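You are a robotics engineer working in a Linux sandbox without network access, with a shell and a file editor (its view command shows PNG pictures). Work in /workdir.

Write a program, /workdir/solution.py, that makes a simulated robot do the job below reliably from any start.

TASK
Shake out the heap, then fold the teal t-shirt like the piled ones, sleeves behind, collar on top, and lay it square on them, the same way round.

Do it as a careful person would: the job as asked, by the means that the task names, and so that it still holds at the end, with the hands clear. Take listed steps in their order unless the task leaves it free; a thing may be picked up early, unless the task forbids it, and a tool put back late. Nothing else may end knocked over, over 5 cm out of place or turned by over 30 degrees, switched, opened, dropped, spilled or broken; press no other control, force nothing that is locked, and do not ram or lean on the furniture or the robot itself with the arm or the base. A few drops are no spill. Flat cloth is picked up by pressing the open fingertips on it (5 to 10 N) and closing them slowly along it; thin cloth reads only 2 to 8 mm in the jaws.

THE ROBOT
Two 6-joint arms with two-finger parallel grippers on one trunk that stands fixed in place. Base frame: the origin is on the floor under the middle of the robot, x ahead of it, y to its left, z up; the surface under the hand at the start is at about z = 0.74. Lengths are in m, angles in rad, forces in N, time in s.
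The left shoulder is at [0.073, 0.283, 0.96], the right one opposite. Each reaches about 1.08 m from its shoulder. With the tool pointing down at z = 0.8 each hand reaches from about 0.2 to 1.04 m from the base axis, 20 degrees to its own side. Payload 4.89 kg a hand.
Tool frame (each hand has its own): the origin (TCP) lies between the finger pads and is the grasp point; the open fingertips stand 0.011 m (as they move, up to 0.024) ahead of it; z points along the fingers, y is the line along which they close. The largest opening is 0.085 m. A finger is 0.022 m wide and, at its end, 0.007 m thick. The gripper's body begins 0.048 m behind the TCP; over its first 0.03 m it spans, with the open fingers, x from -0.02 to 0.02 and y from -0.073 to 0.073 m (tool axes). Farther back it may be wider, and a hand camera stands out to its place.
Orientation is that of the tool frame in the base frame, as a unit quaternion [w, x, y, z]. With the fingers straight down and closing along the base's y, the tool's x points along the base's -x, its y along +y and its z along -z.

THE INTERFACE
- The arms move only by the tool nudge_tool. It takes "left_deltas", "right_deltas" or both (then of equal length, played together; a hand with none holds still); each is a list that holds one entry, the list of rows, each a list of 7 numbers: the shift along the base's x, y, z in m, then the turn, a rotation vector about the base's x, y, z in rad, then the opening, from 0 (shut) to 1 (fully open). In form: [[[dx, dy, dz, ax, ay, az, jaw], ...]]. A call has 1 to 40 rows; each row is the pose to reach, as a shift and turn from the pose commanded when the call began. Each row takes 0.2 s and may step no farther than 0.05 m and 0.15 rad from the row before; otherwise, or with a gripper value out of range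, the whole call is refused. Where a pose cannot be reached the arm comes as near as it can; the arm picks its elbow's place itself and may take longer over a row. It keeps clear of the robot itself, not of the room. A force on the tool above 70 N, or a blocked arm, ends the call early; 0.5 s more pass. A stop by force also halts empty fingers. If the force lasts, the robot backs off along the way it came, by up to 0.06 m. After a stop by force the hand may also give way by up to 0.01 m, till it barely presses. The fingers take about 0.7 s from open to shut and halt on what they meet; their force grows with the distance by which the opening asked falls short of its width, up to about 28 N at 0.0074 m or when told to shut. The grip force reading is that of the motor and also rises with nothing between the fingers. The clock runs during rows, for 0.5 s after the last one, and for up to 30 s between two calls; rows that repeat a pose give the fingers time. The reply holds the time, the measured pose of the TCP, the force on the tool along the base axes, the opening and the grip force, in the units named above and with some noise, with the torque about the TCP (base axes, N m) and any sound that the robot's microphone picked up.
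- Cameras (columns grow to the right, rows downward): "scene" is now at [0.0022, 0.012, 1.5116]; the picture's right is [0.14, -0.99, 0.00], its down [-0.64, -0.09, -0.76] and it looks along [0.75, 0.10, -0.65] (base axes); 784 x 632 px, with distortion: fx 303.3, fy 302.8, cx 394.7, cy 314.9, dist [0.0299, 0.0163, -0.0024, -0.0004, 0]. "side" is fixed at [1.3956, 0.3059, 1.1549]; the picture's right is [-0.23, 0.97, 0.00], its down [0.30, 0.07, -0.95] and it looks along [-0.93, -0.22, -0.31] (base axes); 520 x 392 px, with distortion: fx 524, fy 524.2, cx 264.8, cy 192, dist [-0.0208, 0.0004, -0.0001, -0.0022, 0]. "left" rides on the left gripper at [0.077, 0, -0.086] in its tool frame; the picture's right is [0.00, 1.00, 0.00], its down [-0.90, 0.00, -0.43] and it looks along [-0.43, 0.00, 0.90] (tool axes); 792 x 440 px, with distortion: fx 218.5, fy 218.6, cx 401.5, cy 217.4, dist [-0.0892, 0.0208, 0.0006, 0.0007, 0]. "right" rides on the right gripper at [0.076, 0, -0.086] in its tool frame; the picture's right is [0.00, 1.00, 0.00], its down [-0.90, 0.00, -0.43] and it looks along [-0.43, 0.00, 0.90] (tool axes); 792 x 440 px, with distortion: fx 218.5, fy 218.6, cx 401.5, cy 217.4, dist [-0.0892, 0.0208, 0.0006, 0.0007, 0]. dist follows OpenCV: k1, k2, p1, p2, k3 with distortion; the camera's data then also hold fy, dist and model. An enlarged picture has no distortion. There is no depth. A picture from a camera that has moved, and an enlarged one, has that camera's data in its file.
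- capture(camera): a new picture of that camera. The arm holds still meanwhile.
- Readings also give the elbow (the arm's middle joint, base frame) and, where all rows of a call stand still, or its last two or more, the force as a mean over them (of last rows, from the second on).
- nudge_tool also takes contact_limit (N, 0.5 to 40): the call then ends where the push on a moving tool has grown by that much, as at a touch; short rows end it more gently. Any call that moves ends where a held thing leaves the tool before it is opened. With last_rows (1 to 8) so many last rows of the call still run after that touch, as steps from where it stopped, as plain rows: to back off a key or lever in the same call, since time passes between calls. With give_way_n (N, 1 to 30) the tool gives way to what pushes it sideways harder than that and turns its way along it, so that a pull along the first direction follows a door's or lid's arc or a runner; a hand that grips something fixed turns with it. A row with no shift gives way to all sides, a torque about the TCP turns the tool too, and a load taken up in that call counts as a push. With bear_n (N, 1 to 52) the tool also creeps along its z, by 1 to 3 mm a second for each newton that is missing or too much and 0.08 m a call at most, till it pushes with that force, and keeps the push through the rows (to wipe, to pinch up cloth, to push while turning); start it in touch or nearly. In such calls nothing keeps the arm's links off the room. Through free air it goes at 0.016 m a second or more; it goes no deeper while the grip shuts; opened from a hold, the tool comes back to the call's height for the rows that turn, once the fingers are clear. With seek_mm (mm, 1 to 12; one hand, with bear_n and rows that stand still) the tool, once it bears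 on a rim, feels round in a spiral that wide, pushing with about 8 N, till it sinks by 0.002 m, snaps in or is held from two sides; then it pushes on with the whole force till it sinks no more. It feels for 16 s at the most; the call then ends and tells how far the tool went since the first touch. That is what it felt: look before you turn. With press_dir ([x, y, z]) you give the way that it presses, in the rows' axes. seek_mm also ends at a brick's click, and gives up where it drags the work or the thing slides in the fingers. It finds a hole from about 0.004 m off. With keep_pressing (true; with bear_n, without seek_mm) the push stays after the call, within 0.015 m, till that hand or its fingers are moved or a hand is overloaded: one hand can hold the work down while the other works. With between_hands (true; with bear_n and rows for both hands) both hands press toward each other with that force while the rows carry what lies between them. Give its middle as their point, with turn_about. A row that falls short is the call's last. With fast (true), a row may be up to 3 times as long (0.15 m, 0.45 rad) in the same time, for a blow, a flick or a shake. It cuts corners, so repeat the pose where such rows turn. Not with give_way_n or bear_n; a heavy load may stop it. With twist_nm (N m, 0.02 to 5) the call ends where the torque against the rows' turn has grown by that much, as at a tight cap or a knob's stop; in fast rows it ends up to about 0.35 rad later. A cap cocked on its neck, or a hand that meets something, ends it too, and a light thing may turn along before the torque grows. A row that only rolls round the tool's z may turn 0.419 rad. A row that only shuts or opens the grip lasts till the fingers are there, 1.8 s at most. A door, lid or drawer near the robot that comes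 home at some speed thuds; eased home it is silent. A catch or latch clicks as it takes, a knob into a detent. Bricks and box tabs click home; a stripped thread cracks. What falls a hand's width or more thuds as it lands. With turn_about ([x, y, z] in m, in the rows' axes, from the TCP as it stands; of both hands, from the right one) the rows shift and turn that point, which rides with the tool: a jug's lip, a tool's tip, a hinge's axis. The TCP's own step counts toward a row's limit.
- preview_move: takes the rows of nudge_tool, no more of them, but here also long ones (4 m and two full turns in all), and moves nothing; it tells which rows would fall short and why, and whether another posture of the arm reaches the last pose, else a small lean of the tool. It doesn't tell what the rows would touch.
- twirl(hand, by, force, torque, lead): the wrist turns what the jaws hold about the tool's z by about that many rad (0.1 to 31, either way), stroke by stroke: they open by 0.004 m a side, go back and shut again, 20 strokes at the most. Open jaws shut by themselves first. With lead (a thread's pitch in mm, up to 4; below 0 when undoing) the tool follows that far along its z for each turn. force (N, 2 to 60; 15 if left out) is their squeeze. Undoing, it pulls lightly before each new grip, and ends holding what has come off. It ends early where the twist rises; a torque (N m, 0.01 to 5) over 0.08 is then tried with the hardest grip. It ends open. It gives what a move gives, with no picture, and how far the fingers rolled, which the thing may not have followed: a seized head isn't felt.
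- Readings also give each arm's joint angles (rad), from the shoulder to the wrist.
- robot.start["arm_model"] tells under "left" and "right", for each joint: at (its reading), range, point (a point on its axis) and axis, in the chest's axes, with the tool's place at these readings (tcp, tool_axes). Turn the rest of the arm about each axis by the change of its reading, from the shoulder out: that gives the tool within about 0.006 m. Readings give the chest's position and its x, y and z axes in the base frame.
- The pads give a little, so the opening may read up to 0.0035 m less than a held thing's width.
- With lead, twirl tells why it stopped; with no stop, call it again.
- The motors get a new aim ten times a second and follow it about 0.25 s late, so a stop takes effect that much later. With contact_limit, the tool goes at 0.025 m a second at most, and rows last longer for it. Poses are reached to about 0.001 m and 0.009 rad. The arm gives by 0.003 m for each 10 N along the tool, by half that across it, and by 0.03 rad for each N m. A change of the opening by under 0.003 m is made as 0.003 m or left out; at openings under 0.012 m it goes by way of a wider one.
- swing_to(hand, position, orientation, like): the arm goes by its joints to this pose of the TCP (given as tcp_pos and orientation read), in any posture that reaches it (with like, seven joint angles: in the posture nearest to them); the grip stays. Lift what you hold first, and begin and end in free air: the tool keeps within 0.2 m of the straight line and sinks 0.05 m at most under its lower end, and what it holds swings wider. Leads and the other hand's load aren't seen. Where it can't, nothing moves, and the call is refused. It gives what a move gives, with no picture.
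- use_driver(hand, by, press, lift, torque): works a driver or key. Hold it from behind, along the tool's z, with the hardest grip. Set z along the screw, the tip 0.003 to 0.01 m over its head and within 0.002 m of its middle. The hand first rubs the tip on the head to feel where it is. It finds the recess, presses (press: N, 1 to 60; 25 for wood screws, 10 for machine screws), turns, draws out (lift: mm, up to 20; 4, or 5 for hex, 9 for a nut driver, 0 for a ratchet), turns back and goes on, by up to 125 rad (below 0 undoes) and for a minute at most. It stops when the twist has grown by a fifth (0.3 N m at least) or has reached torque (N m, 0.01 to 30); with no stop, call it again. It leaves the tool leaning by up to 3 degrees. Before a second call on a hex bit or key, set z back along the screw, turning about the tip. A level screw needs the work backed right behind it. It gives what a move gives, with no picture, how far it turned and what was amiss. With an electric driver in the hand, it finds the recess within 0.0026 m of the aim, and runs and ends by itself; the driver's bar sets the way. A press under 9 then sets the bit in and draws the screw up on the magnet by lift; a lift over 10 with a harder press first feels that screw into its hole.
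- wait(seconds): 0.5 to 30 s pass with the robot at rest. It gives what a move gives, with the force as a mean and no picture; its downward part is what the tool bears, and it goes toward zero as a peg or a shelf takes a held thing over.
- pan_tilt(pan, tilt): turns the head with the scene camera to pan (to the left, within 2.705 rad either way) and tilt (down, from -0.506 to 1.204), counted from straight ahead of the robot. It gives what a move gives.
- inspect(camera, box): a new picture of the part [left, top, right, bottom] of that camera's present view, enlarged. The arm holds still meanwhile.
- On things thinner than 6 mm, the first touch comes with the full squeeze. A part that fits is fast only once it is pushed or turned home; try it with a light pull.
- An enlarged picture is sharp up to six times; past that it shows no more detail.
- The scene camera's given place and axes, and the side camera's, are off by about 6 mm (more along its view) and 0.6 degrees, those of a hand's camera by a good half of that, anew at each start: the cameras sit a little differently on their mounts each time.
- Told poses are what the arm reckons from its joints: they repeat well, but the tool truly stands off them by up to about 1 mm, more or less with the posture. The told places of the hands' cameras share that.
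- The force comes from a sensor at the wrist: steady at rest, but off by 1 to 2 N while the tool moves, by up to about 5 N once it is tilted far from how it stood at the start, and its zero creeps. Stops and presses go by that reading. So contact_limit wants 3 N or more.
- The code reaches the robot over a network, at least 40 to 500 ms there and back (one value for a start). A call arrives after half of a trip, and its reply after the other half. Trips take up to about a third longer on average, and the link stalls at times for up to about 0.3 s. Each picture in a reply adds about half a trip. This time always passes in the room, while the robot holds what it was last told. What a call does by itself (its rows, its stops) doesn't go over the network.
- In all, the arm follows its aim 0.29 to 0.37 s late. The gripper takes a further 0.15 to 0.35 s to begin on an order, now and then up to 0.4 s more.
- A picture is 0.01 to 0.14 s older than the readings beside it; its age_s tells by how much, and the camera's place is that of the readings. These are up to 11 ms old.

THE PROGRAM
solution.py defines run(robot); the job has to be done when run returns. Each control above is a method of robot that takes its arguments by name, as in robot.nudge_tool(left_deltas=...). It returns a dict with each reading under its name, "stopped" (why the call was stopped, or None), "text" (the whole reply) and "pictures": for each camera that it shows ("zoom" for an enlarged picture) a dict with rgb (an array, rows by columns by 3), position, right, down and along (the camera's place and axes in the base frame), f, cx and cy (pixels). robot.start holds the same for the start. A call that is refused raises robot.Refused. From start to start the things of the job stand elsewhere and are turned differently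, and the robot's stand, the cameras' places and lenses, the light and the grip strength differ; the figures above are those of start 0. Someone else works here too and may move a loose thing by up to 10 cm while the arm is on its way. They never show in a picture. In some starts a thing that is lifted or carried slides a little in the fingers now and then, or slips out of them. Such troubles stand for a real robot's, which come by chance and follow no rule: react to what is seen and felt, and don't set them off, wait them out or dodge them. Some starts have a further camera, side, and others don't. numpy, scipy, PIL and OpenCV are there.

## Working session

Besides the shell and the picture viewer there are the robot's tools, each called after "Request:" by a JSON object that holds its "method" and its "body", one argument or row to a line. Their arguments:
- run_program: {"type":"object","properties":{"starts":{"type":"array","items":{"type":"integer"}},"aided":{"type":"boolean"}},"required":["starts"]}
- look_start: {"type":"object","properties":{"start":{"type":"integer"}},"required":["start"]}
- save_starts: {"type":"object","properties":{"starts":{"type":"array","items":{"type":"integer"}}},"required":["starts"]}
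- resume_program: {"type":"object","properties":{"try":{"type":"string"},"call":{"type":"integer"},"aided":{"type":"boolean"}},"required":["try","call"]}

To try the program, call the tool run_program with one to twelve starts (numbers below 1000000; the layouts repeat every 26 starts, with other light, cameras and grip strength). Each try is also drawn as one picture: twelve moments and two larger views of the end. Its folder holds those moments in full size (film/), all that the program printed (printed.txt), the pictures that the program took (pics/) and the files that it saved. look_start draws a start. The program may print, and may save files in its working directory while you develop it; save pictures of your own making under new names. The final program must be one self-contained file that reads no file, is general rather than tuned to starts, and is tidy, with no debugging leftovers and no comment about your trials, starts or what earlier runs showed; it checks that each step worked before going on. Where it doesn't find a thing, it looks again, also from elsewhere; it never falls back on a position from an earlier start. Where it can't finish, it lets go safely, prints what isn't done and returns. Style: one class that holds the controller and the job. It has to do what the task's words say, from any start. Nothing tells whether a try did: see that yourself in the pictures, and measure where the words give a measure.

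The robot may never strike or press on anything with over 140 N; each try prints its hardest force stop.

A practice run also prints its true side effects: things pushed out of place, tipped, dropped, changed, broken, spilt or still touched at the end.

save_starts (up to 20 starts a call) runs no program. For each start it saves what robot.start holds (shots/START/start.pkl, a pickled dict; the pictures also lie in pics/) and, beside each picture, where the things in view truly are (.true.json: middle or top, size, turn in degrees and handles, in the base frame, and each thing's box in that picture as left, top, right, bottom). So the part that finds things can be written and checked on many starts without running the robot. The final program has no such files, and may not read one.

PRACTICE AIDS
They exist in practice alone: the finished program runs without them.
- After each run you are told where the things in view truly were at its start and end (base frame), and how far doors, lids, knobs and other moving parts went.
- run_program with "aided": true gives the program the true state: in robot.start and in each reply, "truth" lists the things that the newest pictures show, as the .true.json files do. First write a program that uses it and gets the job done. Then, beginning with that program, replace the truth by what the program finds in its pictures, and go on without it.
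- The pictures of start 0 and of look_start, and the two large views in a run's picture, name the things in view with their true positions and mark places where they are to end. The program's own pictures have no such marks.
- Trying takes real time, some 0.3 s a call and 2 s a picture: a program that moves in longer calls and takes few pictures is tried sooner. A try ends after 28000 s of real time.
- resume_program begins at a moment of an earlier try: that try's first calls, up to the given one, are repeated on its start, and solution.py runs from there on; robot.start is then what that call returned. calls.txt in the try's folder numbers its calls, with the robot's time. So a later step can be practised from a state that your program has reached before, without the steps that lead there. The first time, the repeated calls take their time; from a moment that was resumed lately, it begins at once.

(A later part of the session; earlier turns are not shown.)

```bash
cd /workdir; sed -n 850,1300p dev/core.py; cat solution.py; cat dev/dbg.py
```

```text
    def as_held(held, points):
        """Points of the shirt, print up, as ahead of and left of the middle between the hands that hold it."""
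        left = unit(held["left"] - held["right"])
        return (np.asarray(points) - (held["left"] + held["right"]) / 2) @ np.array([-across(left), left]).T

    def hang_of(self, held):
        """Whether a shirt held by one side comes to lie ahead of the hands (1) or behind them, and the hand at its collar."""
        return np.sign(self.as_held(held, MIDDLE)[0]), max(HANDS, key=lambda h: held[h][1])

    def take_both(self, poses):
        """Notes how the two hands hold the cloth: their span, and their yaws from the line between them."""
        left, right = poses["left"], poses["right"]
        line = np.pi / 2 + wrap(angle_of(left - right) - np.pi / 2)
        self.span = norm((left - right)[:2])
        self.twist = {"left": left[3] - line, "right": right[3] - line}
        return (left + right)[:2] / 2, line

    def stretch(self, held):
        """Widens the span by what creases may have hidden, so that the cloth hangs taut."""
        self.span += 0.005 + np.clip(norm(held["left"] - held["right"]) - self.span, 0, 0.02)

    def pair(self, middle, height, line, rise=0.0):
        """Poses that hold the cloth taut at a height, the line from the right hand to the left at an angle."""
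        splay = SPLAY * (self.span < 0.25)
        half = np.sqrt(self.span ** 2 - rise ** 2) / 2
        return {h: self.aim(h, middle + SIDE[h] * half * heading(line), height + SIDE[h] * rise / 2,
                            self.twist[h] + line, -SIDE[h] * splay * heading(line), 0.0) for h in HANDS}

    def lift_both(self, poses, middle, height, line, speed=0.45, first=0.1):
        """Legs that lift the cloth and turn it on the way to a place."""
        start, turn = self.take_both(poses)
        legs = [(self.pair(start, first, turn), 0.25)]
        count = 1 + int(abs(line - turn) / 0.3)
        for share in np.arange(1, count + 1) / count:
            legs.append((self.pair(start + share * (middle - start), first + share * (height - first), turn + share * (line - turn)), speed))
        return legs

    def farthest(self, poses_at, most):
        """The greatest distance, up to the most, whose poses both hands can reach."""
        return next((d for d in np.arange(most, 0, -0.01) if all(self.solve(h, p)[0] > 0.004 for h, p in poses_at(d).items())), 0)

    def shake(self, poses, times, depth=0.09):
        return [({h: self.raised(p, -depth) for h, p in poses.items()}, 0.7), (poses, 0.7)] * times

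    # --------------------------------------------------------------- shaking out

    def grab_heap(self, mask):
        """Takes a fold from the top of the heap; each new attempt reaches deeper."""
        xy = self.cells[np.unravel_index(self.distance_from(~mask).argmax(), GRID)]
        hand = min(HANDS, key=lambda h: max(norm(xy - self.arms[h]["base"][:2]), 0.95))
        pose = self.aim(hand, xy, 0.06 - 0.015 * self.grabs, jaw=1.0)
        self.grabs += 1
        self.move(*self.transit({hand: self.raised(pose, 0.13), OTHER[hand]: self.aside(OTHER[hand], pose)}), ({hand: pose}, 0.3),
                  ({hand: self.raised(pose, -0.006, 0)}, 0.1, 3), ({hand: self.raised(pose, 0, 0)}, 0.1, 3))
        self.check_grip([hand])
        return hand

    def pinch_corner(self, mask, fit, corners):
        """Pinches a corner to unfold the shirt from; by choice the clean tip of a sleeve.

        The hand is chosen so that the print comes up and the collar lies to a side where there is room to fold.
        """
        rim = self.rim(mask)[::4]
        shares = np.array([self.cloth_share(mask, p, 0.05) for p in rim])
        tips = shares == ndimage.minimum_filter1d(shares, 13, mode="wrap")
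        places = [(p, 5 + 10 * abs(share - 0.25), None, None) for p, share in zip(rim[tips], shares[tips])]
        places += [(p, 4 * (1 - clean) + 1.5 * (kind == "hem"), kind, "left" if (side > 0) == fit["front"] else "right")
                   for (kind, side), (p, clean) in corners.items()]
        options = []
        for corner, doubt, kind, suited in places:
            for hand in HANDS:
                cost, pose = self.pinch_pose(hand, *self.corner_grip(mask, corner), CORNER_JAW, 1.5)
                collar_hand = OTHER[hand] if kind == "hem" else hand
                cramped = 4 * (not self.strip_sites(1, collar_hand)) + self.dead_ends[collar_hand] if kind else 2
                if pose is not None:
                    options.append((cost + doubt + cramped + 2 * (hand != suited) + self.chance.random(), hand, pose))
        if not options:
            return self.pinch_middle(self.spot, 0.0)
        hand, pose = self.cheapest(options)
        self.pinch({hand: pose})
        return hand

    def pinch_middle(self, xy, level):
        options = [(*self.pinch_pose(hand, xy, 0.0, CORNER_JAW, 1.5, level), hand) for hand in HANDS]
        pose, hand = self.cheapest(options)
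        if pose is None:
            raise RuntimeError("the shirt is out of reach")
        self.pinch({hand: pose})
        return hand

    def draw_out(self, hand, length):
        """Shakes the shirt from one hand and draws it out along the table; the other hand pinches its far end.

        Tells whether the two grips are far enough apart to be opposite corners; if not, the first hand lets go.
        The length is what hangs from the grip: over 0.5 m from a corner, less from anywhere else.
        """
        other, sign = OTHER[hand], SIDE[hand]
        place, turn, _ = self.sites([(-0.04, 0), (0.04, 0), (0.11, -sign * length), (-0.11, -sign * length)],
                                    {hand: [(0, 0, 1.0), (0, -sign * (length + 0.04), 0.99)],
                                     other: [(0, -sign * t, 0.93) for t in (length, 0.4, 0.25)]})[0]
        back = -sign * across(heading(turn))
        pose = self.pose(hand)
        lifted = self.aim(hand, pose[:2], max(pose[2] - self.table_z, 0.12 + 0.25 * (self.sample(self.off_pile, pose) < 0)), pose[3])
        top = self.aim(hand, place + back * (length + 0.04), length + 0.05)
        self.move(({hand: lifted, other: self.aside(other, pose, top)}, 0.5), ({hand: top}, 0.5),
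                  *self.shake({hand: top}, 2), ({}, 0.5),
                  ({hand: self.aim(hand, place + back * 0.13, 0.11)}, 0.45), ({hand: self.aim(hand, place, 0.04)}, 0.3))
        self.check_grip([hand])
        self.look(place + back * (length - 0.1), [other], apart=0.0)
        shirt = self.find_shirt()
        if not shirt:
            raise RuntimeError("the shirt is not in sight")
        points = self.cells[shirt[0]]
        xy, closing = self.corner_grip(shirt[0], points[np.argmax(norm(points - place))])
        pose = self.pinch_pose(other, xy, closing, CORNER_JAW, 1.5)[1]
        if pose is None:
            raise RuntimeError("the shirt's end is out of reach")
        opposite = length > 0.5 and norm(xy - place) > 0.45
        if not opposite:
            self.move(*self.release({hand: self.pose(hand)}, 0.9))
        self.pinch({other: pose})
        return opposite

    def open_diagonal(self):
        """Shakes the shirt by two opposite corners and lays it down, its free sleeve toward the robot."""
        poses = {h: self.pose(h) for h in HANDS}
        half = norm(poses["left"][:2] - poses["right"][:2]) / 2
        place, turn, _ = self.sites([(0, half), (-0.35, 0.17), (-0.35, -0.17), (0, -half)],
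                                    {h: [(0, SIDE[h] * half, 1.0), (-0.3, SIDE[h] * half, 1.03), (-0.3, -SIDE[h] * 0.13, 0.98)]
                                     for h in HANDS})[0]
        ahead, line = heading(turn), turn + np.pi / 2
        legs = self.lift_both(poses, place - 0.36 * ahead, 0.42, line)
        self.span += 0.012
        top = self.pair(place - 0.36 * ahead, 0.45, line)
        self.put_down([*legs, (top, 0.3), *self.shake(top, 3), ({}, 0.5), (self.pair(place - 0.1 * ahead, 0.1, line), 0.4),
                       (self.pair(place, 0.035, line), 0.25)], place - 0.14 * ahead)

    def unfold(self, hand, length=0.55):
        """Passes the shirt from hand to hand by its far end until they hold opposite corners, and lays it open."""
        self.grabs, self.spreads, self.refolds, self.folded = 3, 0, 0, False
        for _ in range(4):
            if self.draw_out(hand, length):
                return self.open_diagonal()
            hand, length = OTHER[hand], 0.55
        self.move(*self.release({hand: self.pose(hand)}, 0.7))

    def spread(self, *plan):
        self.spreads += 1
        self.carry(*plan)

    def plan_spread(self, mask, fit, corners):
        """Pinches on the root of the sleeve and the hem corner of one side."""
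        for root in (SLEEVE_ROOT, SLEEVE_ROOT + 0.03, SLEEVE_ROOT - 0.04):
            options = []
            for side in (1, -1):
                shoulder = self.edge_grip(mask, fit, side * root, True)
                if shoulder and ("hem", side) in corners:
                    corner, clean = corners["hem", side]
                    hem = (*self.corner_grip(mask, corner), (HEM + [-0.016, 0.016]) * [np.sign(shoulder[2][0]), 1])
                    for cost, poses, held in self.plan_hold([shoulder, hem], CORNER_JAW, 1.0):
                        options += [(cost - 2 * clean - 30 * min(margin, 0.03), poses, legs, spot)
                                    for margin, legs, spot in islice(self.spreadings(poses, held), 1)]
            if options:
                return self.cheapest(options)
        if corners:
            self.dead_ends["left" if fit["axes"][1, 1] > 0 else "right"] += 1
        return None

    def spreadings(self, poses, held):
        """The ways to shake the shirt by one side and lay it out print up, with the fold line of that side within reach."""
        way, sleeve_hand = self.hang_of(held)
        side, depth = np.sign(held["left"][0]), SLEEVE_ROOT + SLEEVE[0]
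        folds = {h: (side * FOLD_GRIPS[0], -0.03 if h == sleeve_hand else -0.435) for h in HANDS}
        reaches = {h: [(*self.as_held(held, held[h]), 1.0), (way * 0.3, SIDE[h] * 0.18, 1.06), (*self.as_held(held, folds[h]), 0.91)]
                   for h in HANDS}
        body = np.c_[OUTLINE[:, 0].clip(-0.2, 0.2), OUTLINE[:, 1]]
        for place, turn, margin in self.sites(self.as_held(held, body), reaches):
            grips = [(place + self.as_held(held, p) @ axes_at(turn), turn, p) for p in folds.values()]
            if margin < -0.015 or not any(self.strip_sites(*self.hang_of(hold[2])) for hold in self.plan_hold(grips, FOLD_JAW)):
                continue
            ahead, line = way * heading(turn), turn + np.pi / 2
            self.take_both(poses)

            def at(distance, height):
                return self.pair(place + distance * ahead, height, line, SIDE[sleeve_hand] * 0.04 * self.span)

            far = self.farthest(lambda d: at(d, depth + 0.08), depth if way > 0 else min(depth, (0.38 - place[0]) / ahead[0]))
            far = max(far, 0.1)
            start = far - FLING * (way > 0)
            legs = self.lift_both(poses, place + start * ahead, depth + 0.05, line)
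            self.stretch(held)
            top = at(start, depth + 0.11)
            legs += [(top, 0.3), *self.shake(top, 2), ({}, 0.5, 3)]
            if way > 0:
                legs += [(at(far, depth + 0.08), 0.74), (at(0.3 * far, 0.17), 0.74)]
            else:
                legs += [(at(far, depth + 0.03), 0.4), (at(0.1, 0.12), 0.4)]
            legs.append((self.pair(place, 0.035, line), 0.3))
            if self.gap_on(legs, poses) > 0.012:
                yield margin - 0.1 * (depth - far), legs, place + 0.2 * ahead

    # ------------------------------------------------------------------- folding

    def plan_side_fold(self, mask, fit, corners):
        """Pinches on the fold line of one side, at the shoulder and at the hem."""
        options = []
        aside = 0.6 * np.clip(fit["print_aside"], -0.025, 0.025)
        for side in (1, -1):
            grips = [self.edge_grip(mask, fit, side * x + aside, top) for x, top in zip(FOLD_GRIPS, (True, False))]
            if all(grips) and ("hem", side) in corners:
                grips = [(xy, closing, (np.sign(point[0]) * x, point[1])) for (xy, closing, point), x in zip(grips, FOLD_GRIPS)]
                options += self.side_options(grips, 0.0, -4 * corners["hem", side][1])
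        return self.cheapest(options)

    def plan_refold(self, strip):
        """Pinches near both ends of a side fold that lies about right, to fold the other side anew."""
        options = []
        ends = np.array([strip["collar"] - 0.04, strip["hem"] + 0.02])
        for side in (1, -1):
            edge = side * np.polyval(strip["edges"][side], ends)
            line = np.clip(HALF_STRIP, edge - REFOLD_MOST, edge - 0.008)
            error = np.abs(line - HALF_STRIP).max()
            if error < 0.014 and strip["ragged"][side] < 0.015:
                grips = [(strip["mark"] + (a, side * b) @ strip["axes"], angle_of(strip["axes"][1]), (-side * (b + 0.004), a + PRINT[1]))
                         for a, b in zip(ends, line)]
                options += self.side_options(grips, 0.003, 200 * error)
        return self.cheapest(options)

    def side_options(self, grips, level, doubt):
        return [(cost + doubt - 30 * min(margin, 0.03), poses, legs, spot)
                for cost, poses, held in self.plan_hold(grips, FOLD_JAW, level=level)
                for margin, legs, spot in islice(self.side_foldings(poses, held), 1)]

    def strip_sites(self, way, collar_hand):
        """The sites for the held side's fold from which both hands can take the strip on to the pile."""
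        key = way, collar_hand

        def works(place, turn, margin):
            middle = place + way * (HALF_STRIP - 0.02) * heading(turn)
            strip = dict(mark=middle, axes=axes_at(turn + SIDE[collar_hand] * np.pi / 2), collar=TOP_HALF,
                         edges={s: np.array([0, s * HALF_STRIP]) for s in (1, -1)})
            return margin > -0.01 and self.plan_half_fold(strip, HALF_SPANS[1], 0.015)

        if key not in self.known_sites:
            near, far = -way * 0.025, way * (2 * HALF_STRIP + 0.015)
            reaches = {h: [(0, SIDE[h] * 0.2, 0.98), (far, SIDE[h] * 0.2, 1.03),
                           (way * (HALF_STRIP - 0.02) + (-0.085 if h == collar_hand else 0.085), 0, 0.96)] for h in HANDS}
            sites = self.sites([(near, 0.24), (far, 0.24), (far, -0.24), (near, -0.24)], reaches, -SIDE[collar_hand] * 0.5)
            self.known_sites[key] = list(islice((site for site in sites if works(*site)), 6))
        return self.known_sites[key]

    def side_foldings(self, poses, held):
        """The ways to lift the shirt by one side's fold line and lay it down over its other side."""
        way, collar_hand = self.hang_of(held)
        grip = abs(held["left"][0] + held["right"][0]) / 2
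        width = grip + HALF_STRIP - ROLL - self.width_error
< truncated lines 257-263 >
...       self.stretch(held)
            top = self.pair(place + start * ahead, height, slanted)
            arc = [(self.pair(place + a * far * ahead, z * width + 0.02 * (1 - z), line), 0.18)
                   for a, z in ((0.52, 0.76), (0.24, 0.47), (0.08, 0.21))]
            legs += [(top, 0.3), *self.shake(top, 1, 0.04), ({}, 0.5, SETTLE), (self.pair(place + far * ahead, width, slanted), 0.18),
                     ({}, 0.1), *arc, (self.pair(place, 0.034, line), 0.12), (self.pair(end, 0.032, line), 0.08)]
            if self.gap_on(legs, poses) > 0.012:
                yield margin, legs, place + grip * ahead

    def fold_sides(self, *plan):
        self.folded = True
        self.carry(*plan)

    def is_neat(self, strip):
        """Whether both side folds are straight and where they belong; later strips are judged more mildly."""
        allowed = 0.013 + 0.001 * self.strips
        return ((np.abs(strip["widths"] - 2 * HALF_STRIP) < allowed + np.array([0.002, 0.007])).all()
                and abs(strip["offset"]) < allowed and max(strip["ragged"].values()) < allowed + 0.002)

    def line_on_pile(self, held):
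        return np.pi / 2 + wrap(self.pile["turn"] - (held["right"][0] < held["left"][0]) * np.pi)

    def plan_half_fold(self, strip, half_span, gap):
        """Pinches across the middle of the strip, lifts it so that it hangs in half, and lays it on the pile collar first."""
        along = strip["collar"] - TOP_HALF
        centre = (strip["edges"][1] + strip["edges"][-1]) / 2
        facing = angle_of(strip["axes"][0] + strip["axes"][1] * centre[0])
        grips = [(strip["mark"] + (along, np.polyval(centre, along) + s * half_span) @ strip["axes"],
                  facing, (-s * half_span, MIDDLE[1])) for s in (1, -1)]
        options = []
        for cost, poses, held in self.plan_hold(grips, FOLD_JAW, level=0.004, line=self.line_on_pile, gap=gap):
            legs = self.lay_legs(poses, self.line_on_pile(held))
            if self.gap_on(legs, poses) > gap:
                options.append((cost, poses, legs, self.pile["middle"]))
        return self.cheapest(options)

    def lay_legs(self, poses, line):
        """Legs that lay the halved shirt on the pile; it is swung ahead if the hands cannot get over the pile's far edge."""
        collar, top = heading(self.pile["turn"]), self.pile["top"] - self.table_z
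        fold = self.pile["middle"] - collar * (TOP_HALF / 2 - 0.028)

        def at(ahead, height):
            return self.pair(fold + ahead * collar, top + height, line)

        self.take_both(poses)
        far = self.farthest(lambda d: at(d, TOP_HALF), TOP_HALF + 0.01)
        swing = far < TOP_HALF - 0.03
        start = far - FLING * swing
        legs = self.lift_both(poses, fold + start * collar, top + TOP_HALF + 0.06, line, 0.35, TOP_HALF + 0.11)
        self.span += 0.008
        legs.append((at(start, TOP_HALF + 0.06), 0.2, 4))
        if swing:
            legs += [(at(far, TOP_HALF + 0.05), 0.74), (at(far, TOP_HALF - 0.06), 0.74), (at(0.6 * far, 0.11), 0.5)]
        else:
            legs.append((at(far, TOP_HALF), 0.15))
        return [*legs, (at(0.04, 0.06), 0.18), (at(0, 0.034), 0.12)]

    def is_square(self, lie):
        """Whether the folded shirt matches the pile; later ones are judged more mildly."""
        allowed = 0.02 + 0.002 * self.packets
        return max(np.abs(lie["shift"]).max(), lie["jut"].max(), lie["jut"].sum(0).max() - 0.006,
                   lie["sticking_out"], abs(lie["print_aside"])) < allowed

    def stack(self, strip, plan):
        """Folds the strip in half onto the pile and checks how it lies; takes it off again if it does not lie well."""
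        self.carry(*plan)
        lie = self.on_pile(strip)
        if lie and self.is_square(lie):
            return True
        self.packets += 1
        self.take_off_pile(0.095)
        return False

    def take_off_pile(self, toward_collar):
        xy = self.pile["middle"] + toward_collar * heading(self.pile["turn"])
        self.unfold(self.pinch_middle(xy, self.pile["top"] - self.table_z + 0.008), 0.5)

    # ------------------------------------------------------------------- the job

    def step(self):
        """Looks at the shirt and does what it needs next; tells whether the job is done."""
        shirt = self.locate()
        if not shirt:
            self.take_off_pile(self.chance.uniform(-0.08, 0.08))
            return False
        mask, motif = shirt
        if self.grabs < 3:
            self.unfold(self.grab_heap(mask), 0.4)
            return False
        strip = self.folded and self.as_strip(mask, motif)
        if strip:
            if self.is_neat(strip):
                self.measure_pile(self.pile["middle"], self.pile["top"])
                plan = next(filter(None, (self.plan_half_fold(strip, span, 0.003) for span in HALF_SPANS)), None)
                if plan:
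                    return self.stack(strip, plan)
            self.strips += 1
            self.width_error += 0.5 * np.clip(strip["widths"].mean() - 2 * HALF_STRIP, -0.02, 0.02)
            plan = self.refolds < 3 and self.plan_refold(strip)
            if plan:
                self.refolds += 1
                self.fold_sides(*plan)
                return False
        fit = self.fit(mask, motif)
        known = fit["explained"] > 0.48 and fit["outside"] < 0.12 and not strip
        corners = self.free_corners(mask, fit) if known else {}
        self.opened = max(self.opened, fit["open"] * known)
        flat = fit["front"] and fit["open"] > 0.72 and self.opened > (0.82 if self.spreads < 2 else 0.75)
        fold = flat and self.plan_side_fold(mask, fit, corners)
        spread = not fold and self.spreads < 3 and self.plan_spread(mask, fit, corners)
        if fold:
            self.fold_sides(*fold)
        elif spread:
            self.spread(*spread)
        else:
            self.unfold(self.pinch_corner(mask, fit, corners))
        return False

    def recover(self):
        """Goes on with a hand that still carries the shirt; else lets go."""
        for hand in HANDS:
            if self.holds(hand) and self.pose(hand)[2] > self.table_z + 0.15:
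                with suppress(*self.troubles):
                    self.move(({OTHER[hand]: self.raised(self.pose(OTHER[hand]), 0.004, 0.7)}, 0.1, 4))
                    return self.unfold(hand)
                break
        self.let_go()

    def run(self):
        setbacks, trouble = 0, "the time is up"
        while self.state["clock"] < TIME_ALLOWED and setbacks < 8:
            try:
                if self.pile is None:
                    self.survey()
                if self.step():
                    print("The t-shirt is shaken out, folded and lies on the pile.")
                    return
                setbacks = 0
            except self.troubles as error:
                setbacks, trouble = setbacks + 1, error
                self.recover()
        self.let_go()
        print(f"Not done: the t-shirt does not lie folded on the pile ({trouble if setbacks else 'the time is up'}).")


def run(robot):
    ShirtFolder(robot).run()
import sys
sys.path.insert(0, '/workdir/dev')
from dbg import *
class Exp(Dbg):
    def stack(self, strip, plan):
        done = super().stack(strip, plan); self.log('RESULT', done)
        if done and self.state['clock'] < 175:
            self.take_off_pile(0.095); return False
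        return done
def swing(robot):
    d = resumed(Dbg, robot, '008_start0', 9); d.folded = True
    core.HALF_STRIP = 0.08; core.REFOLD_MOST = 0.03
    strip = ShirtFolder.as_strip(d, *d.find_shirt())
    poses, legs, spot = d.plan_refold(strip)
    d.log('plan', poses, d.helds[id(poses)][1])
    k = next(i for i, l in enumerate(legs) if not l[0])
    d.pinch(poses); d.move(*legs[:k])
    for i in range(10):
        r = d.call('capture', camera='side'); d.log('pic', i, r.get('clock'))
        cv2.imwrite(f's{i}.png', r['pictures']['side']['rgb'][:, :, ::-1])
    d.put_down(legs[k + 1:], spot); d.as_strip(*d.locate())
def run(robot):
    try:
        if robot.start['clock'] > 5: return swing(robot)
        d = Exp(robot); n = which_start(robot)
        core.TIME_ALLOWED = 290; core.SETTLE = 4 if n % 2 else 12
        d.run()
    except Exception:
        open('log.txt', 'a').write(traceback.format_exc()); print(traceback.format_exc()[-600:])
import time, json, pickle, sys, traceback
import core
from core import *
class Dbg(ShirtFolder):
    """Development logging."""
    def log(self,*a):
        with open('log.txt','a') as f: print(*a,file=f)
    def call(self,name,**k):
        t=time.time(); cpu=time.process_time()-getattr(self,'cpu',0)
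        try: r=super().call(name,**k)
        except self.robot.Refused as e:
            self.log('  REFUSED',name,e); raise
        self.cpu=time.process_time()
        self.ncall=getattr(self,'ncall',0)+1
        if r.get('truth'): self.truth=r['truth']
        if 'left_tcp_pos' in r:
            n=len((k.get('left_deltas') or k.get('right_deltas') or [[]])[0])
            opt={a:b for a,b in k.items() if 'deltas' not in a and a!='fast' and name!='swing_to'}
            self.log(f"  [{self.ncall}] {name[:5]} n={n} {opt or ''} cpu {cpu:.1f} real {time.time()-t:.0f} t={r['clock']}",' | '.join(f"{h[0]} {np.round(r[h+'_tcp_pos'],3).tolist()} w{r[h+'_grip_width']} F{np.round(r[h+'_contact_force']).astype(int).tolist()}" for h in HANDS))
            for l in r['text'].split('\n'):
                if l and not any(l.startswith(x) for x in('left_','right_','clock','chest','head','left joints','right joints')): self.log('      !',l[:250])
        return r
    def shirt_truth(self):
        for t in getattr(self,'truth',None) or self.robot.start.get('truth',[]):
            if t['name']=='teal t-shirt': return t
    def note(self,name=None,mask=None,pts=(),motif=None,lines=(),text=None,cameras=(),z=None):
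        np.set_printoptions(precision=3,suppress=True,linewidth=300,legacy='1.25')
        if text is not None:
            if isinstance(text,dict): text={k:(np.round(np.asarray(v,float),3).tolist() if not isinstance(v,dict) else {a:np.round(b,3).tolist() for a,b in v.items()}) for k,v in text.items()}
            self.log(name or '',str(text).replace('\n','').replace('array',''))
        if name is None: return
        self.nshow=getattr(self,'nshow',0)+1
        for c in cameras:
            if c in self.robot.start['pictures'] or c=='scene':
                cv2.imwrite(f'c{self.nshow:02d}_{name}_{c}.png',self.call('capture',camera=c)['pictures'][c]['rgb'][:,:,::-1])
        t=self.shirt_truth()
        if t: self.log('   truth',name,'open',t['lies_open'],t['own_corners'],t['neck'],'top',t['top_z'],'corners',t['corners'])
        pickle.dump(dict(name=name,pictures=self.pictures,truth=getattr(self,'truth',None),state={k:v for k,v in self.state.items() if k!='pictures'},jaw=self.jaw,pile=self.pile,
             mask=None if mask is None else np.packbits(mask),motif=None if motif is None else np.packbits(motif),pts=pts,lines=lines,z=z or (self.pile['z'] if name=='pile' else 0.744)),open(f'd{self.nshow:02d}_{name}.pkl','wb'))
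        if name=='pile': np.savez_compressed('table.npz',table=self.table.astype(np.float16),clutter=self.clutter)
    last=''
    def measure_pile(self,*a):
        super().measure_pile(*a); self.note('pile',lines=[self.outline_of(self.pile)],text=self.pile)
        self.log('   truth pile',[(t['centre'],t['yaw']) for t in getattr(self,'truth',None) or [] if t['name'].startswith('folded')])
    def find_shirt(self):
        r=super().find_shirt()
        if r and sys._getframe(1).f_code.co_name=='draw_out': self.note('line',r[0],[],r[1])
        return r
    def grab_heap(self,mask):
        self.note('heap',mask); return super().grab_heap(mask)
    def fit(self,mask,motif):
        f=super().fit(mask,motif); c=self.free_corners(mask,f)
        self.note('fit'+self.last,mask,[p[0] for p in c.values()],motif,lines=[f['origin']+OUTLINE@f['axes']],text=dict(f,clean={k[0][0]+str(k[1]):v[1] for k,v in c.items()})); self.last=''
        return f
    def as_strip(self,mask,motif):
        s=super().as_strip(mask,motif)
        if s:
            n=getattr(self,'held_side',1); e=lambda side:side*np.polyval(s['edges'][side],[s['collar']-0.04,0,s['hem']+0.02])
            self.note('strip'+self.last,mask,[],motif,text=dict(s,near=e(n),far=e(-n),width_error=self.width_error),cameras=('side',)); self.last=''
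        return s
    def on_pile(self,strip):
        r=super().on_pile(strip)
        self.note('end',cameras=('side',),z=self.pile['top']+0.012,lines=[self.outline_of(self.pile)],text=r or 'none')
        self.log('   truth pile',[(t['centre'],t['yaw']) for t in getattr(self,'truth',None) or [] if t['name'].startswith('folded')])
        return r
    def plan_hold(self,*a,**k):
        r=super().plan_hold(*a,**k)
        if not hasattr(self,'helds'): self.helds={}
        for c,p,h in r: self.helds[id(p)]=(p,h)
        return r
    def spread(self,poses,*a):
        held=self.helds[id(poses)][1]; self.last='-sp'+('' if self.as_held(held,MIDDLE)[0]>0 else 'A'); self.log('SPREAD',self.last,held); return super().spread(poses,*a)
    def fold_sides(self,poses,*a):
        held=self.helds[id(poses)][1]; self.held_side=-int(np.sign(held['left'][0])); self.last='-side'+('' if self.as_held(held,MIDDLE)[0]>0 else 'A'); self.log('SIDEFOLD',self.last,held,poses); return super().fold_sides(poses,*a)
    def open_diagonal(self):
        self.last='-dg'; self.log('DIAG',round(norm(self.pose('left')[:2]-self.pose('right')[:2]),3)); return super().open_diagonal()
    def stack(self,strip,plan):
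        self.log('STACK span',round(norm(plan[0]['left'][:2]-plan[0]['right'][:2]),3),'gap',round(self.gap_on(plan[1],plan[0]),3)); return super().stack(strip,plan)
    def recover(self):
        self.note(text=('trouble',sys.exc_info()[1])); return super().recover()
def which_start(robot):
    import os
    return int(os.getcwd().split('start')[-1].split('_')[0].split('/')[0])
class Proxy:
    def __init__(s,robot,start): s.r=robot; s.start=start
    def __getattr__(s,n): return getattr(s.r,n)
def resumed(cls,robot,folder,dump):
    """A controller in the state of an earlier try's dump."""
    import glob
    n=int(folder.split('start')[-1].split('_')[0]); base=pickle.load(open(f'/workdir/shots/{n%26}/start.pkl','rb'))
    b=cls(Proxy(robot,base)); d=pickle.load(open(glob.glob(f'/workdir/runs/{folder}/d{dump:02d}_*.pkl')[0],'rb'))
    t=np.load(f'/workdir/runs/{folder}/table.npz'); b.table=t['table'].astype(float); b.clutter=t['clutter']
    b.set_pile(dict(dict(mark=d['pile']['middle']),**d['pile'])); b.pictures=d['pictures']; b.jaw=d['jaw']; b.truth=d['truth']; b.grabs=3; b.opened=1
    b.state=robot.start if 'left_tcp_pos' in robot.start else d['state']
    if d['mask'] is not None: b.find_shirt()
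    return b
def run_number():
    import os
    return int(os.path.basename(os.getcwd()).split('_')[0])
```

```bash
cd /workdir; sed -n 1100,1120p dev/core.py; cat tools/story.py; cat tools/t_pack.py; cat tools/show.py; cat tools/all4.sh; cat tools/synth.py; cd tools; python3 story.py 012
```

```text
    def side_foldings(self, poses, held):
        """The ways to lift the shirt by one side's fold line and lay it down over its other side."""
        way, collar_hand = self.hang_of(held)
        grip = abs(held["left"][0] + held["right"][0]) / 2
        width = grip + HALF_STRIP - ROLL - self.width_error
        far, height = width + OVERRUN, grip + SLEEVE[0] + 0.04
        start = far - (height - width)
        for end, turn, margin in self.strip_sites(way, collar_hand):
            ahead, line = way * heading(turn), turn + np.pi / 2
            place, slanted = end + PULL * ahead, line - way * SIDE[collar_hand] * SLANT / 0.4
            legs = self.lift_both(poses, place + start * ahead, height, slanted)
            self.stretch(held)
            top = self.pair(place + start * ahead, height, slanted)
            arc = [(self.pair(place + a * far * ahead, z * width + 0.02 * (1 - z), line), 0.18)
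                   for a, z in ((0.52, 0.76), (0.24, 0.47), (0.08, 0.21))]
            legs += [(top, 0.3), *self.shake(top, 1, 0.04), ({}, 0.5, SETTLE), (self.pair(place + far * ahead, width, slanted), 0.18),
                     ({}, 0.1), *arc, (self.pair(place, 0.034, line), 0.12), (self.pair(end, 0.032, line), 0.08)]
            if self.gap_on(legs, poses) > 0.012:
                yield margin, legs, place + grip * ahead

import sys,glob,re,os
# story.py RUN : one line per try
for d in sorted(glob.glob(f'/workdir/runs/{sys.argv[1]}_start*'),key=lambda d:int(d.split('start')[1].split('_')[0])):
    out=[]; t=0
    for l in open(d+'/log.txt'):
        m=re.search(r' t=([\d.]+)',l)
        if m: t=float(m[1])
        if l.startswith('DIAG'): out.append(f'[{t:.0f}]D{l.split()[1][1:]}')
        elif l.startswith('line'): out.append('-')
        elif l.startswith('fit'): out.append('(%s%s)'%(re.search(r"'open': ([\d.]+)",l)[1][1:4],'' if "'front': 1" in l else 'b'))
        elif l.startswith('SPREAD'): out.append(l.split()[1][1:].upper())
        elif l.startswith('SIDEFOLD'): out.append(l.split()[1][1:].upper())
        elif l.startswith('strip'): out.append('<%s o%d>'%([round(1000*x) for x in eval(re.search(r"'widths': (\[.*?\])",l)[1])],1000*float(re.search(r"'offset': ([-\d.]+)",l)[1])))
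        elif l.startswith('STACK'): out.append(f'[{t:.0f}]STACK')
        elif l.startswith('RESULT'): out.append('=='+l.split()[1])
        elif 'trouble' in l: out.append('!!'+re.sub(r".*Error\('|stopped in |; the commanded.*|'\)\)|the held thing ",'',l.strip())+'!!')
        elif l.startswith('Traceback'): out.append('CRASH')
    n=int(d.split('start')[1].split('_')[0]); print(n,f'L{n%26}',' '.join(out),f't{t:.0f}\n')
from offline import *
# t_pack.py globs... : packet measures in the true pile's axes
ims=[]
for f in [f for g in sys.argv[1:] for f in sorted(glob.glob(g))]:
    b,d=load(f)
    if not d.get('pile') or not d['truth']: continue
    P=[t for t in d['truth'] if t['name'].startswith('folded')]; S=[t for t in d['truth'] if t['name']=='teal t-shirt']
    if not P or not S: continue
    P=max(P,key=lambda t:t['centre'][2]); S=S[0]; c=np.array(P['centre'][:2]); A=axes_at(np.radians(P['yaw']+90))
    loc=lambda p:(np.array(p)[...,:2]-c)@A.T
    cs=loc(S['corners']); cs=cs[np.argsort(cs[:,0])]; fold=cs[:2][np.argsort(cs[:2,1])]; op=cs[2:][np.argsort(cs[2:,1])]; own=loc(S['own_corners'])
    if np.abs(cs).max()>0.2: continue
    mm=lambda a:np.round(np.array(a)*1000).astype(int).tolist()
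    print(f.split('runs/')[1][:-4].replace('start',''),'fold',mm(fold),'open',mm(op),'W',mm([np.ptp(fold[:,1]),np.ptp(op[:,1])]),'L',mm(np.ptp(cs[:,0])),'hem',mm(own[:2]),'slv',mm(own[2:]),'neck',mm(loc(S['neck'])),'top',mm(S['top_z']-0.781))
    ims.append(draw(b,0.795,lines=[c+np.array([[1,1],[1,-1],[-1,-1],[-1,1]])*[.122,.1075]@A],truth=d['truth'],centre=c,half=0.18,scale=2.2,label=f.split('runs/')[1][:-4].replace('start','')))
    n=ims[-1].shape[0]; im=cv2.warpAffine(ims[-1],cv2.getRotationMatrix2D((n/2,n/2),-(P['yaw']+90),1),(n,n)); cv2.putText(im,f.split('runs/')[1][:-4].replace('start',''),(3,n-5),0,.5,(255,255,0),1); ims[-1]=im
sheet([ims])
from offline import *
# show.py RUN starts... : top views of all dumped stages
run=sys.argv[1]; rows=[]
for s in sys.argv[2:]:
    ims=[]
    for f in sorted(glob.glob(f'/workdir/runs/{run}_start{s}/d*.pkl')):
        n=f.split('_')[-1][:-4]
        if n in os.environ.get('SKIP','survey pile heap line').split(): continue
        b,d=load(f); un=lambda m:None if m is None else np.unpackbits(m)[:GRID[0]*GRID[1]].reshape(GRID)>0
        ims.append(draw(b,d['z'],un(d['mask']),un(d['motif']),d['pts'],d['lines'],d['truth'],label=f"{s} {os.path.basename(f)[:-4]} t{d['state']['clock']:.0f}",half=0.33 if n not in('end','pile','packet') else 0.165,scale=0.88 if n not in('end','pile','packet') else 1.76))
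    if ims: rows.append(ims)
sheet(rows)
S="${@:-1 5 6 11 17 23}"
(OUT=a python synth.py $S; FLIP=1 OUT=b python synth.py $S) | grep -v "^The t-shirt" > /tmp/s1.txt 2>&1 &
(BACK=1 OUT=c python synth.py $S; BACK=1 FLIP=1 OUT=d python synth.py $S) | grep -v "^The t-shirt" > /tmp/s2.txt 2>&1; wait; cat /tmp/s1.txt /tmp/s2.txt
python -c "
import cv2,numpy as np; cv2.imwrite('../view/a.png',np.vstack([cv2.imread(f'../view/{n}.png') for n in 'abcd']))"
"""Runs the stages on ideal cloth shapes; reports reach and clearance along all paths."""
from offline import *
from mock import Mock
import traceback, core
sys.path.insert(0,'/workdir')
Base=ShirtFolder
if os.environ.get('EXP'):
    import solution; Base=solution.Exp
def rigid(src,dst):
    a=angle_of(dst[1]-dst[0])-angle_of(src[1]-src[0]); R=axes_at(a)
    return lambda p:(np.asarray(p)-src.mean(0))@R+dst.mean(0)
VASE=np.array([(-0.015,-0.095),(0.015,-0.095),(0.04,-0.16),(0.04,-0.215),(-0.04,-0.215),(-0.04,-0.16)])
class S(Base):
    stage='heap'
    def log(s,*a): pass
    def note(s,*a,**k): pass
    def call(s,*a,**k): return ShirtFolder.call(s,*a,**k)
    def photo(s,c): return None
    def track_pile(s): pass
    def pinch_corner(s,*a):
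        h=super().pinch_corner(*a); p=s.pose(h)[:2]; c=min(a[2].items(),key=lambda kv:norm(kv[1][0]-p)); (kind,side)=c[0]
        s.out.append('CORNER'+h[0]+kind[0]); s.BACK=h!=('left' if (side>0)==(s.vase is not None) else 'right'); s.FLIP=1 if (h=='left')==(kind=='hem') else -1; return h
    def measure_pile(s,*a): s.look(s.pile['middle'],apart=0.13,height=0.3)
    def on_pile(s,strip): s.look(s.pile['middle'],apart=0.13,height=0.33); return dict(shift=np.zeros(2),jut=np.zeros((2,2)),sticking_out=0,print_aside=0)
    def recover(s): s.out.append('TROUBLE '+str(sys.exc_info()[1])); raise KeyError
    def route(s,legs,start=None):
        if sys._getframe(1).f_code.co_name!='move': return super().route(legs,start)
        paths=super().route(legs); n=max(map(len,paths.values()))
        sp=min(s.solve(h,p)[0] for h,ps in paths.items() for p in ps); cl=min(s.clearance({h:paths[h][k] for h in paths}) for k in range(n))
        f=sys._getframe(2); f=f.f_back if f.f_code.co_name in('put_down',) else f
        if sp<-0.012 or cl<0.012: s.out.append(f'<<{f.f_code.co_name} reach {sp:.3f} clear {cl:.3f} L{sys._getframe(2).f_lineno}>>')
        return paths
    def find_shirt(s):
        mo=np.zeros(GRID,bool)
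        if s.stage=='heap': m=norm(s.cells-s.heap)<0.09
        elif s.stage=='line': m=s.fill(s.line); s.drawn.append(([s.line],(120,120,120)))
        else: m=np.any([s.fill(p) for p in s.polys],0); mo=s.fill(s.vase) if s.vase is not None else mo; s.drawn.append((s.polys,s.col))
        s.spot=s.cells[m].mean(0); return m,mo
    def look(s,spot,hands=HANDS,*a,**k):
        if len(hands)==1:
            p=s.pose(OTHER[hands[0]])[:2]; d=unit(spot-p); l=0.3 if s.stage=='heap' else 0.55; s.stage='line'
            s.line=np.array([p+across(d)*0.02,p+d*(l-0.1)+across(d)*0.06,p+d*l,p+d*(l-0.1)-across(d)*0.06,p-across(d)*0.02])
        super().look(spot,hands,*a,**k)
    def put_down(s,legs,*a):
        s.end=np.array([legs[-1][0][h][:2] for h in HANDS if h in legs[-1][0]]); super().put_down(legs,*a)
    def open_diagonal(s):
        r=super().open_diagonal(); s.stage='flat'; s.out.append('diag'); s.col=(255,0,255)
        for m in(1,-1):
            O=OUTLINE*[m,1]; src=np.array([HEM*[-m,1]+[m*0.018,0.018],SLEEVE*[m,1]-[m*0.02,0.01]]); H=s.end[::s.FLIP]; T=rigid(src,H); P=T(O)
            n=across(unit(s.end[0]-s.end[1]))
            if (T(SLEEVE*[-m,1])-H[0])@n>0: break
        side=(P-H[0])@n; s.polys=[P-np.minimum(side,0)[:,None]*n,P-2*np.minimum(side,0)[:,None]*n]
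        s.vase=None if s.BACK else T(VASE); return r
    def put(s,held,poly):
        T=rigid(np.array([held[h] for h in HANDS]),s.end); s.polys=[T(poly)]; s.vase=T(VASE)
    def plan_hold(s,*a,**k):
        r=super().plan_hold(*a,**k)
        for c,p,h in r: s.helds[id(p)]=(p,h)
        return r
    def spread(s,poses,*a):
        held=s.helds[id(poses)][1]; super().spread(poses,*a); k=np.sign(held['left'][0]); s.put(held,np.c_[k*np.minimum(k*OUTLINE[:,0],0.195),OUTLINE[:,1]]); s.out.append('spread'+'A'*int(s.as_held(held,MIDDLE)[0]<0)); s.col=(0,0,255)
    def fold_sides(s,poses,*a):
        held=s.helds[id(poses)][1]; super().fold_sides(poses,*a); w=HALF_STRIP; s.put(held,[(w,-0.017),(0.05,0.01),(-0.05,0.01),(-w,-0.017),(-w,-0.45),(w,-0.45)]); s.out.append('side'+'A'*int(s.as_held(held,MIDDLE)[0]<0)); s.col=(255,255,0)
    def stack(s,*a):
        p=a[1]; s.out.append('lay %.3f gap %.3f'%(norm(p[0]['left'][:2]-p[0]['right'][:2]),s.gap_on(p[1],p[0]))); return super().stack(*a)
S.BACK=bool(os.environ.get('BACK')); S.FLIP=-1 if os.environ.get('FLIP') else 1
if __name__=='__main__':
  ims=[]; core.TIME_ALLOWED=200
  for n in map(int,sys.argv[1:] or range(26)):
    b=folder(n,S); b.robot=Mock(n); b.troubles=(RuntimeError,Mock.Refused); b.heap=b.spot=L[n]['heap']; b.out=[]; b.drawn=[]; b.helds={}; t0=time.time()
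    try: b.run()
    except KeyError: pass
    except Exception: traceback.print_exc()
    print(n,round(b.state['clock']),f'cpu{time.time()-t0:.0f}',' '.join(b.out)[:700],flush=True)
    im=np.full((*GRID,3),40,np.uint8); im[b.table>0]=(190,160,120); im[b.off_pile<0]=(40,130,120)
    for polys,col in b.drawn: cv2.polylines(im,[np.round(b.to_cell(p)[:,::-1]).astype(np.int32) for p in polys],True,col,3)
    im=cv2.resize(np.ascontiguousarray(im[440::-1,800:100:-1]),None,fx=0.45,fy=0.45,interpolation=cv2.INTER_AREA); cv2.putText(im,str(n),(3,15),0,.6,(255,255,255),2); ims.append(im)
  sheet([ims],os.environ.get('OUT','a'))
57 L5 [71]D.498 (.63) SP (.74) SP (.77) SIDE <[166, 218] o-15> SIDEA <[155, 147] o-18> (.39) [171]D.474 (.54b) [204]D.462 (.47) [234]D.464 (.55) [308]D.481 t328

89 L11 [48]D.47 (.58) SP (.67) [115]D.473 (.55b) [145]D.512 (.57b) [187]D.492 (.65) SP (.87) SIDE <[188, 185] o5> [238]STACK !!row 9 (left hand): left the tool!! t321

108 L4 [50]D.473 (.69) SP (.92) SIDE <[179, 184] o12> [106]STACK !!the left hand holds no cloth!! (.34b) t322

137 L7 [46]D.474 (.71) SP (.92) SIDE <[176, 184] o11> SIDE <[197, 192] o-2> [118]STACK ==True !!the left hand holds no cloth!! [217]D.462 (.43b) [266]D.46 (.57b) [295]D.457 t310

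257 L23 !!('trouble', RuntimeError("the shirt's end is out of reach"))!! (.17b) [82]D.462 (.59b) SPA (.67) [137]D.468 (.46b) [172]D.52 (.59) SP (.84) SIDE <[189, 184] o-1> [223]STACK ==True t258

393 L3 [48]D.481 (.74b) [78]D.486 (.64) SP (.86) SIDE <[190, 195] o-5> [130]STACK ==True [204]D.461 (.37b) (.26b) [366]D.455 t385

1067 L1 !!the left hand holds no cloth!! (.39b) [82]D.532 (.63) SP (.84) SIDE <[197, 189] o11> [137]STACK ==True [197]D.46 (.55b) SPA (.90b) SP (.96) SIDE <[183, 186] o-7> [265]STACK ==True t286

2008 L6 [49]D.492 (.63) SP (.87) SP (.87) SIDE <[183, 201] o9> [120]STACK ==True [180]D.499 (.61b) SPA (.86) SIDE <[191, 185] o-16> SIDE <[207, 206] o-1> [265]STACK ==True t292

3137 L17 [42]D.49 (.70) SP (.78) SP (.79) [114]D.5 (.61b) SPA (.74) [170]D.511 (.63b) SPA (.72) [228]D.47 (.38b) !!row 7 (left hand): left the tool!! [260]D.599 (.30b) [292]D.492 t309

7809 L9 [58]D.489 (.56b) [98]D.476 (.55b) SPA (.89b) SP (.92) SIDEA <[182, 184] o8> [181]STACK ==True t206

26016 L16 [52]D.473 (.65b) [88]D.486 (.31b) [125]D.482 (.61b) SPA (.65) [181]D.473 (.60b) SPA (.87) SIDE <[185, 172] o7> SIDEA <[142, 218] o5> (.47) !!row 4 (left hand): left the tool!! (.48) !!the left hand holds no cloth!! t322

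52038 L12 [61]D.468 (.66) SP (.84) SIDE <[185, 190] o5> [123]STACK [201]D.492 ==False (.37b) [234]D.451 (.50b) [273]D.46 (.44b) [316]D.454 t336
```

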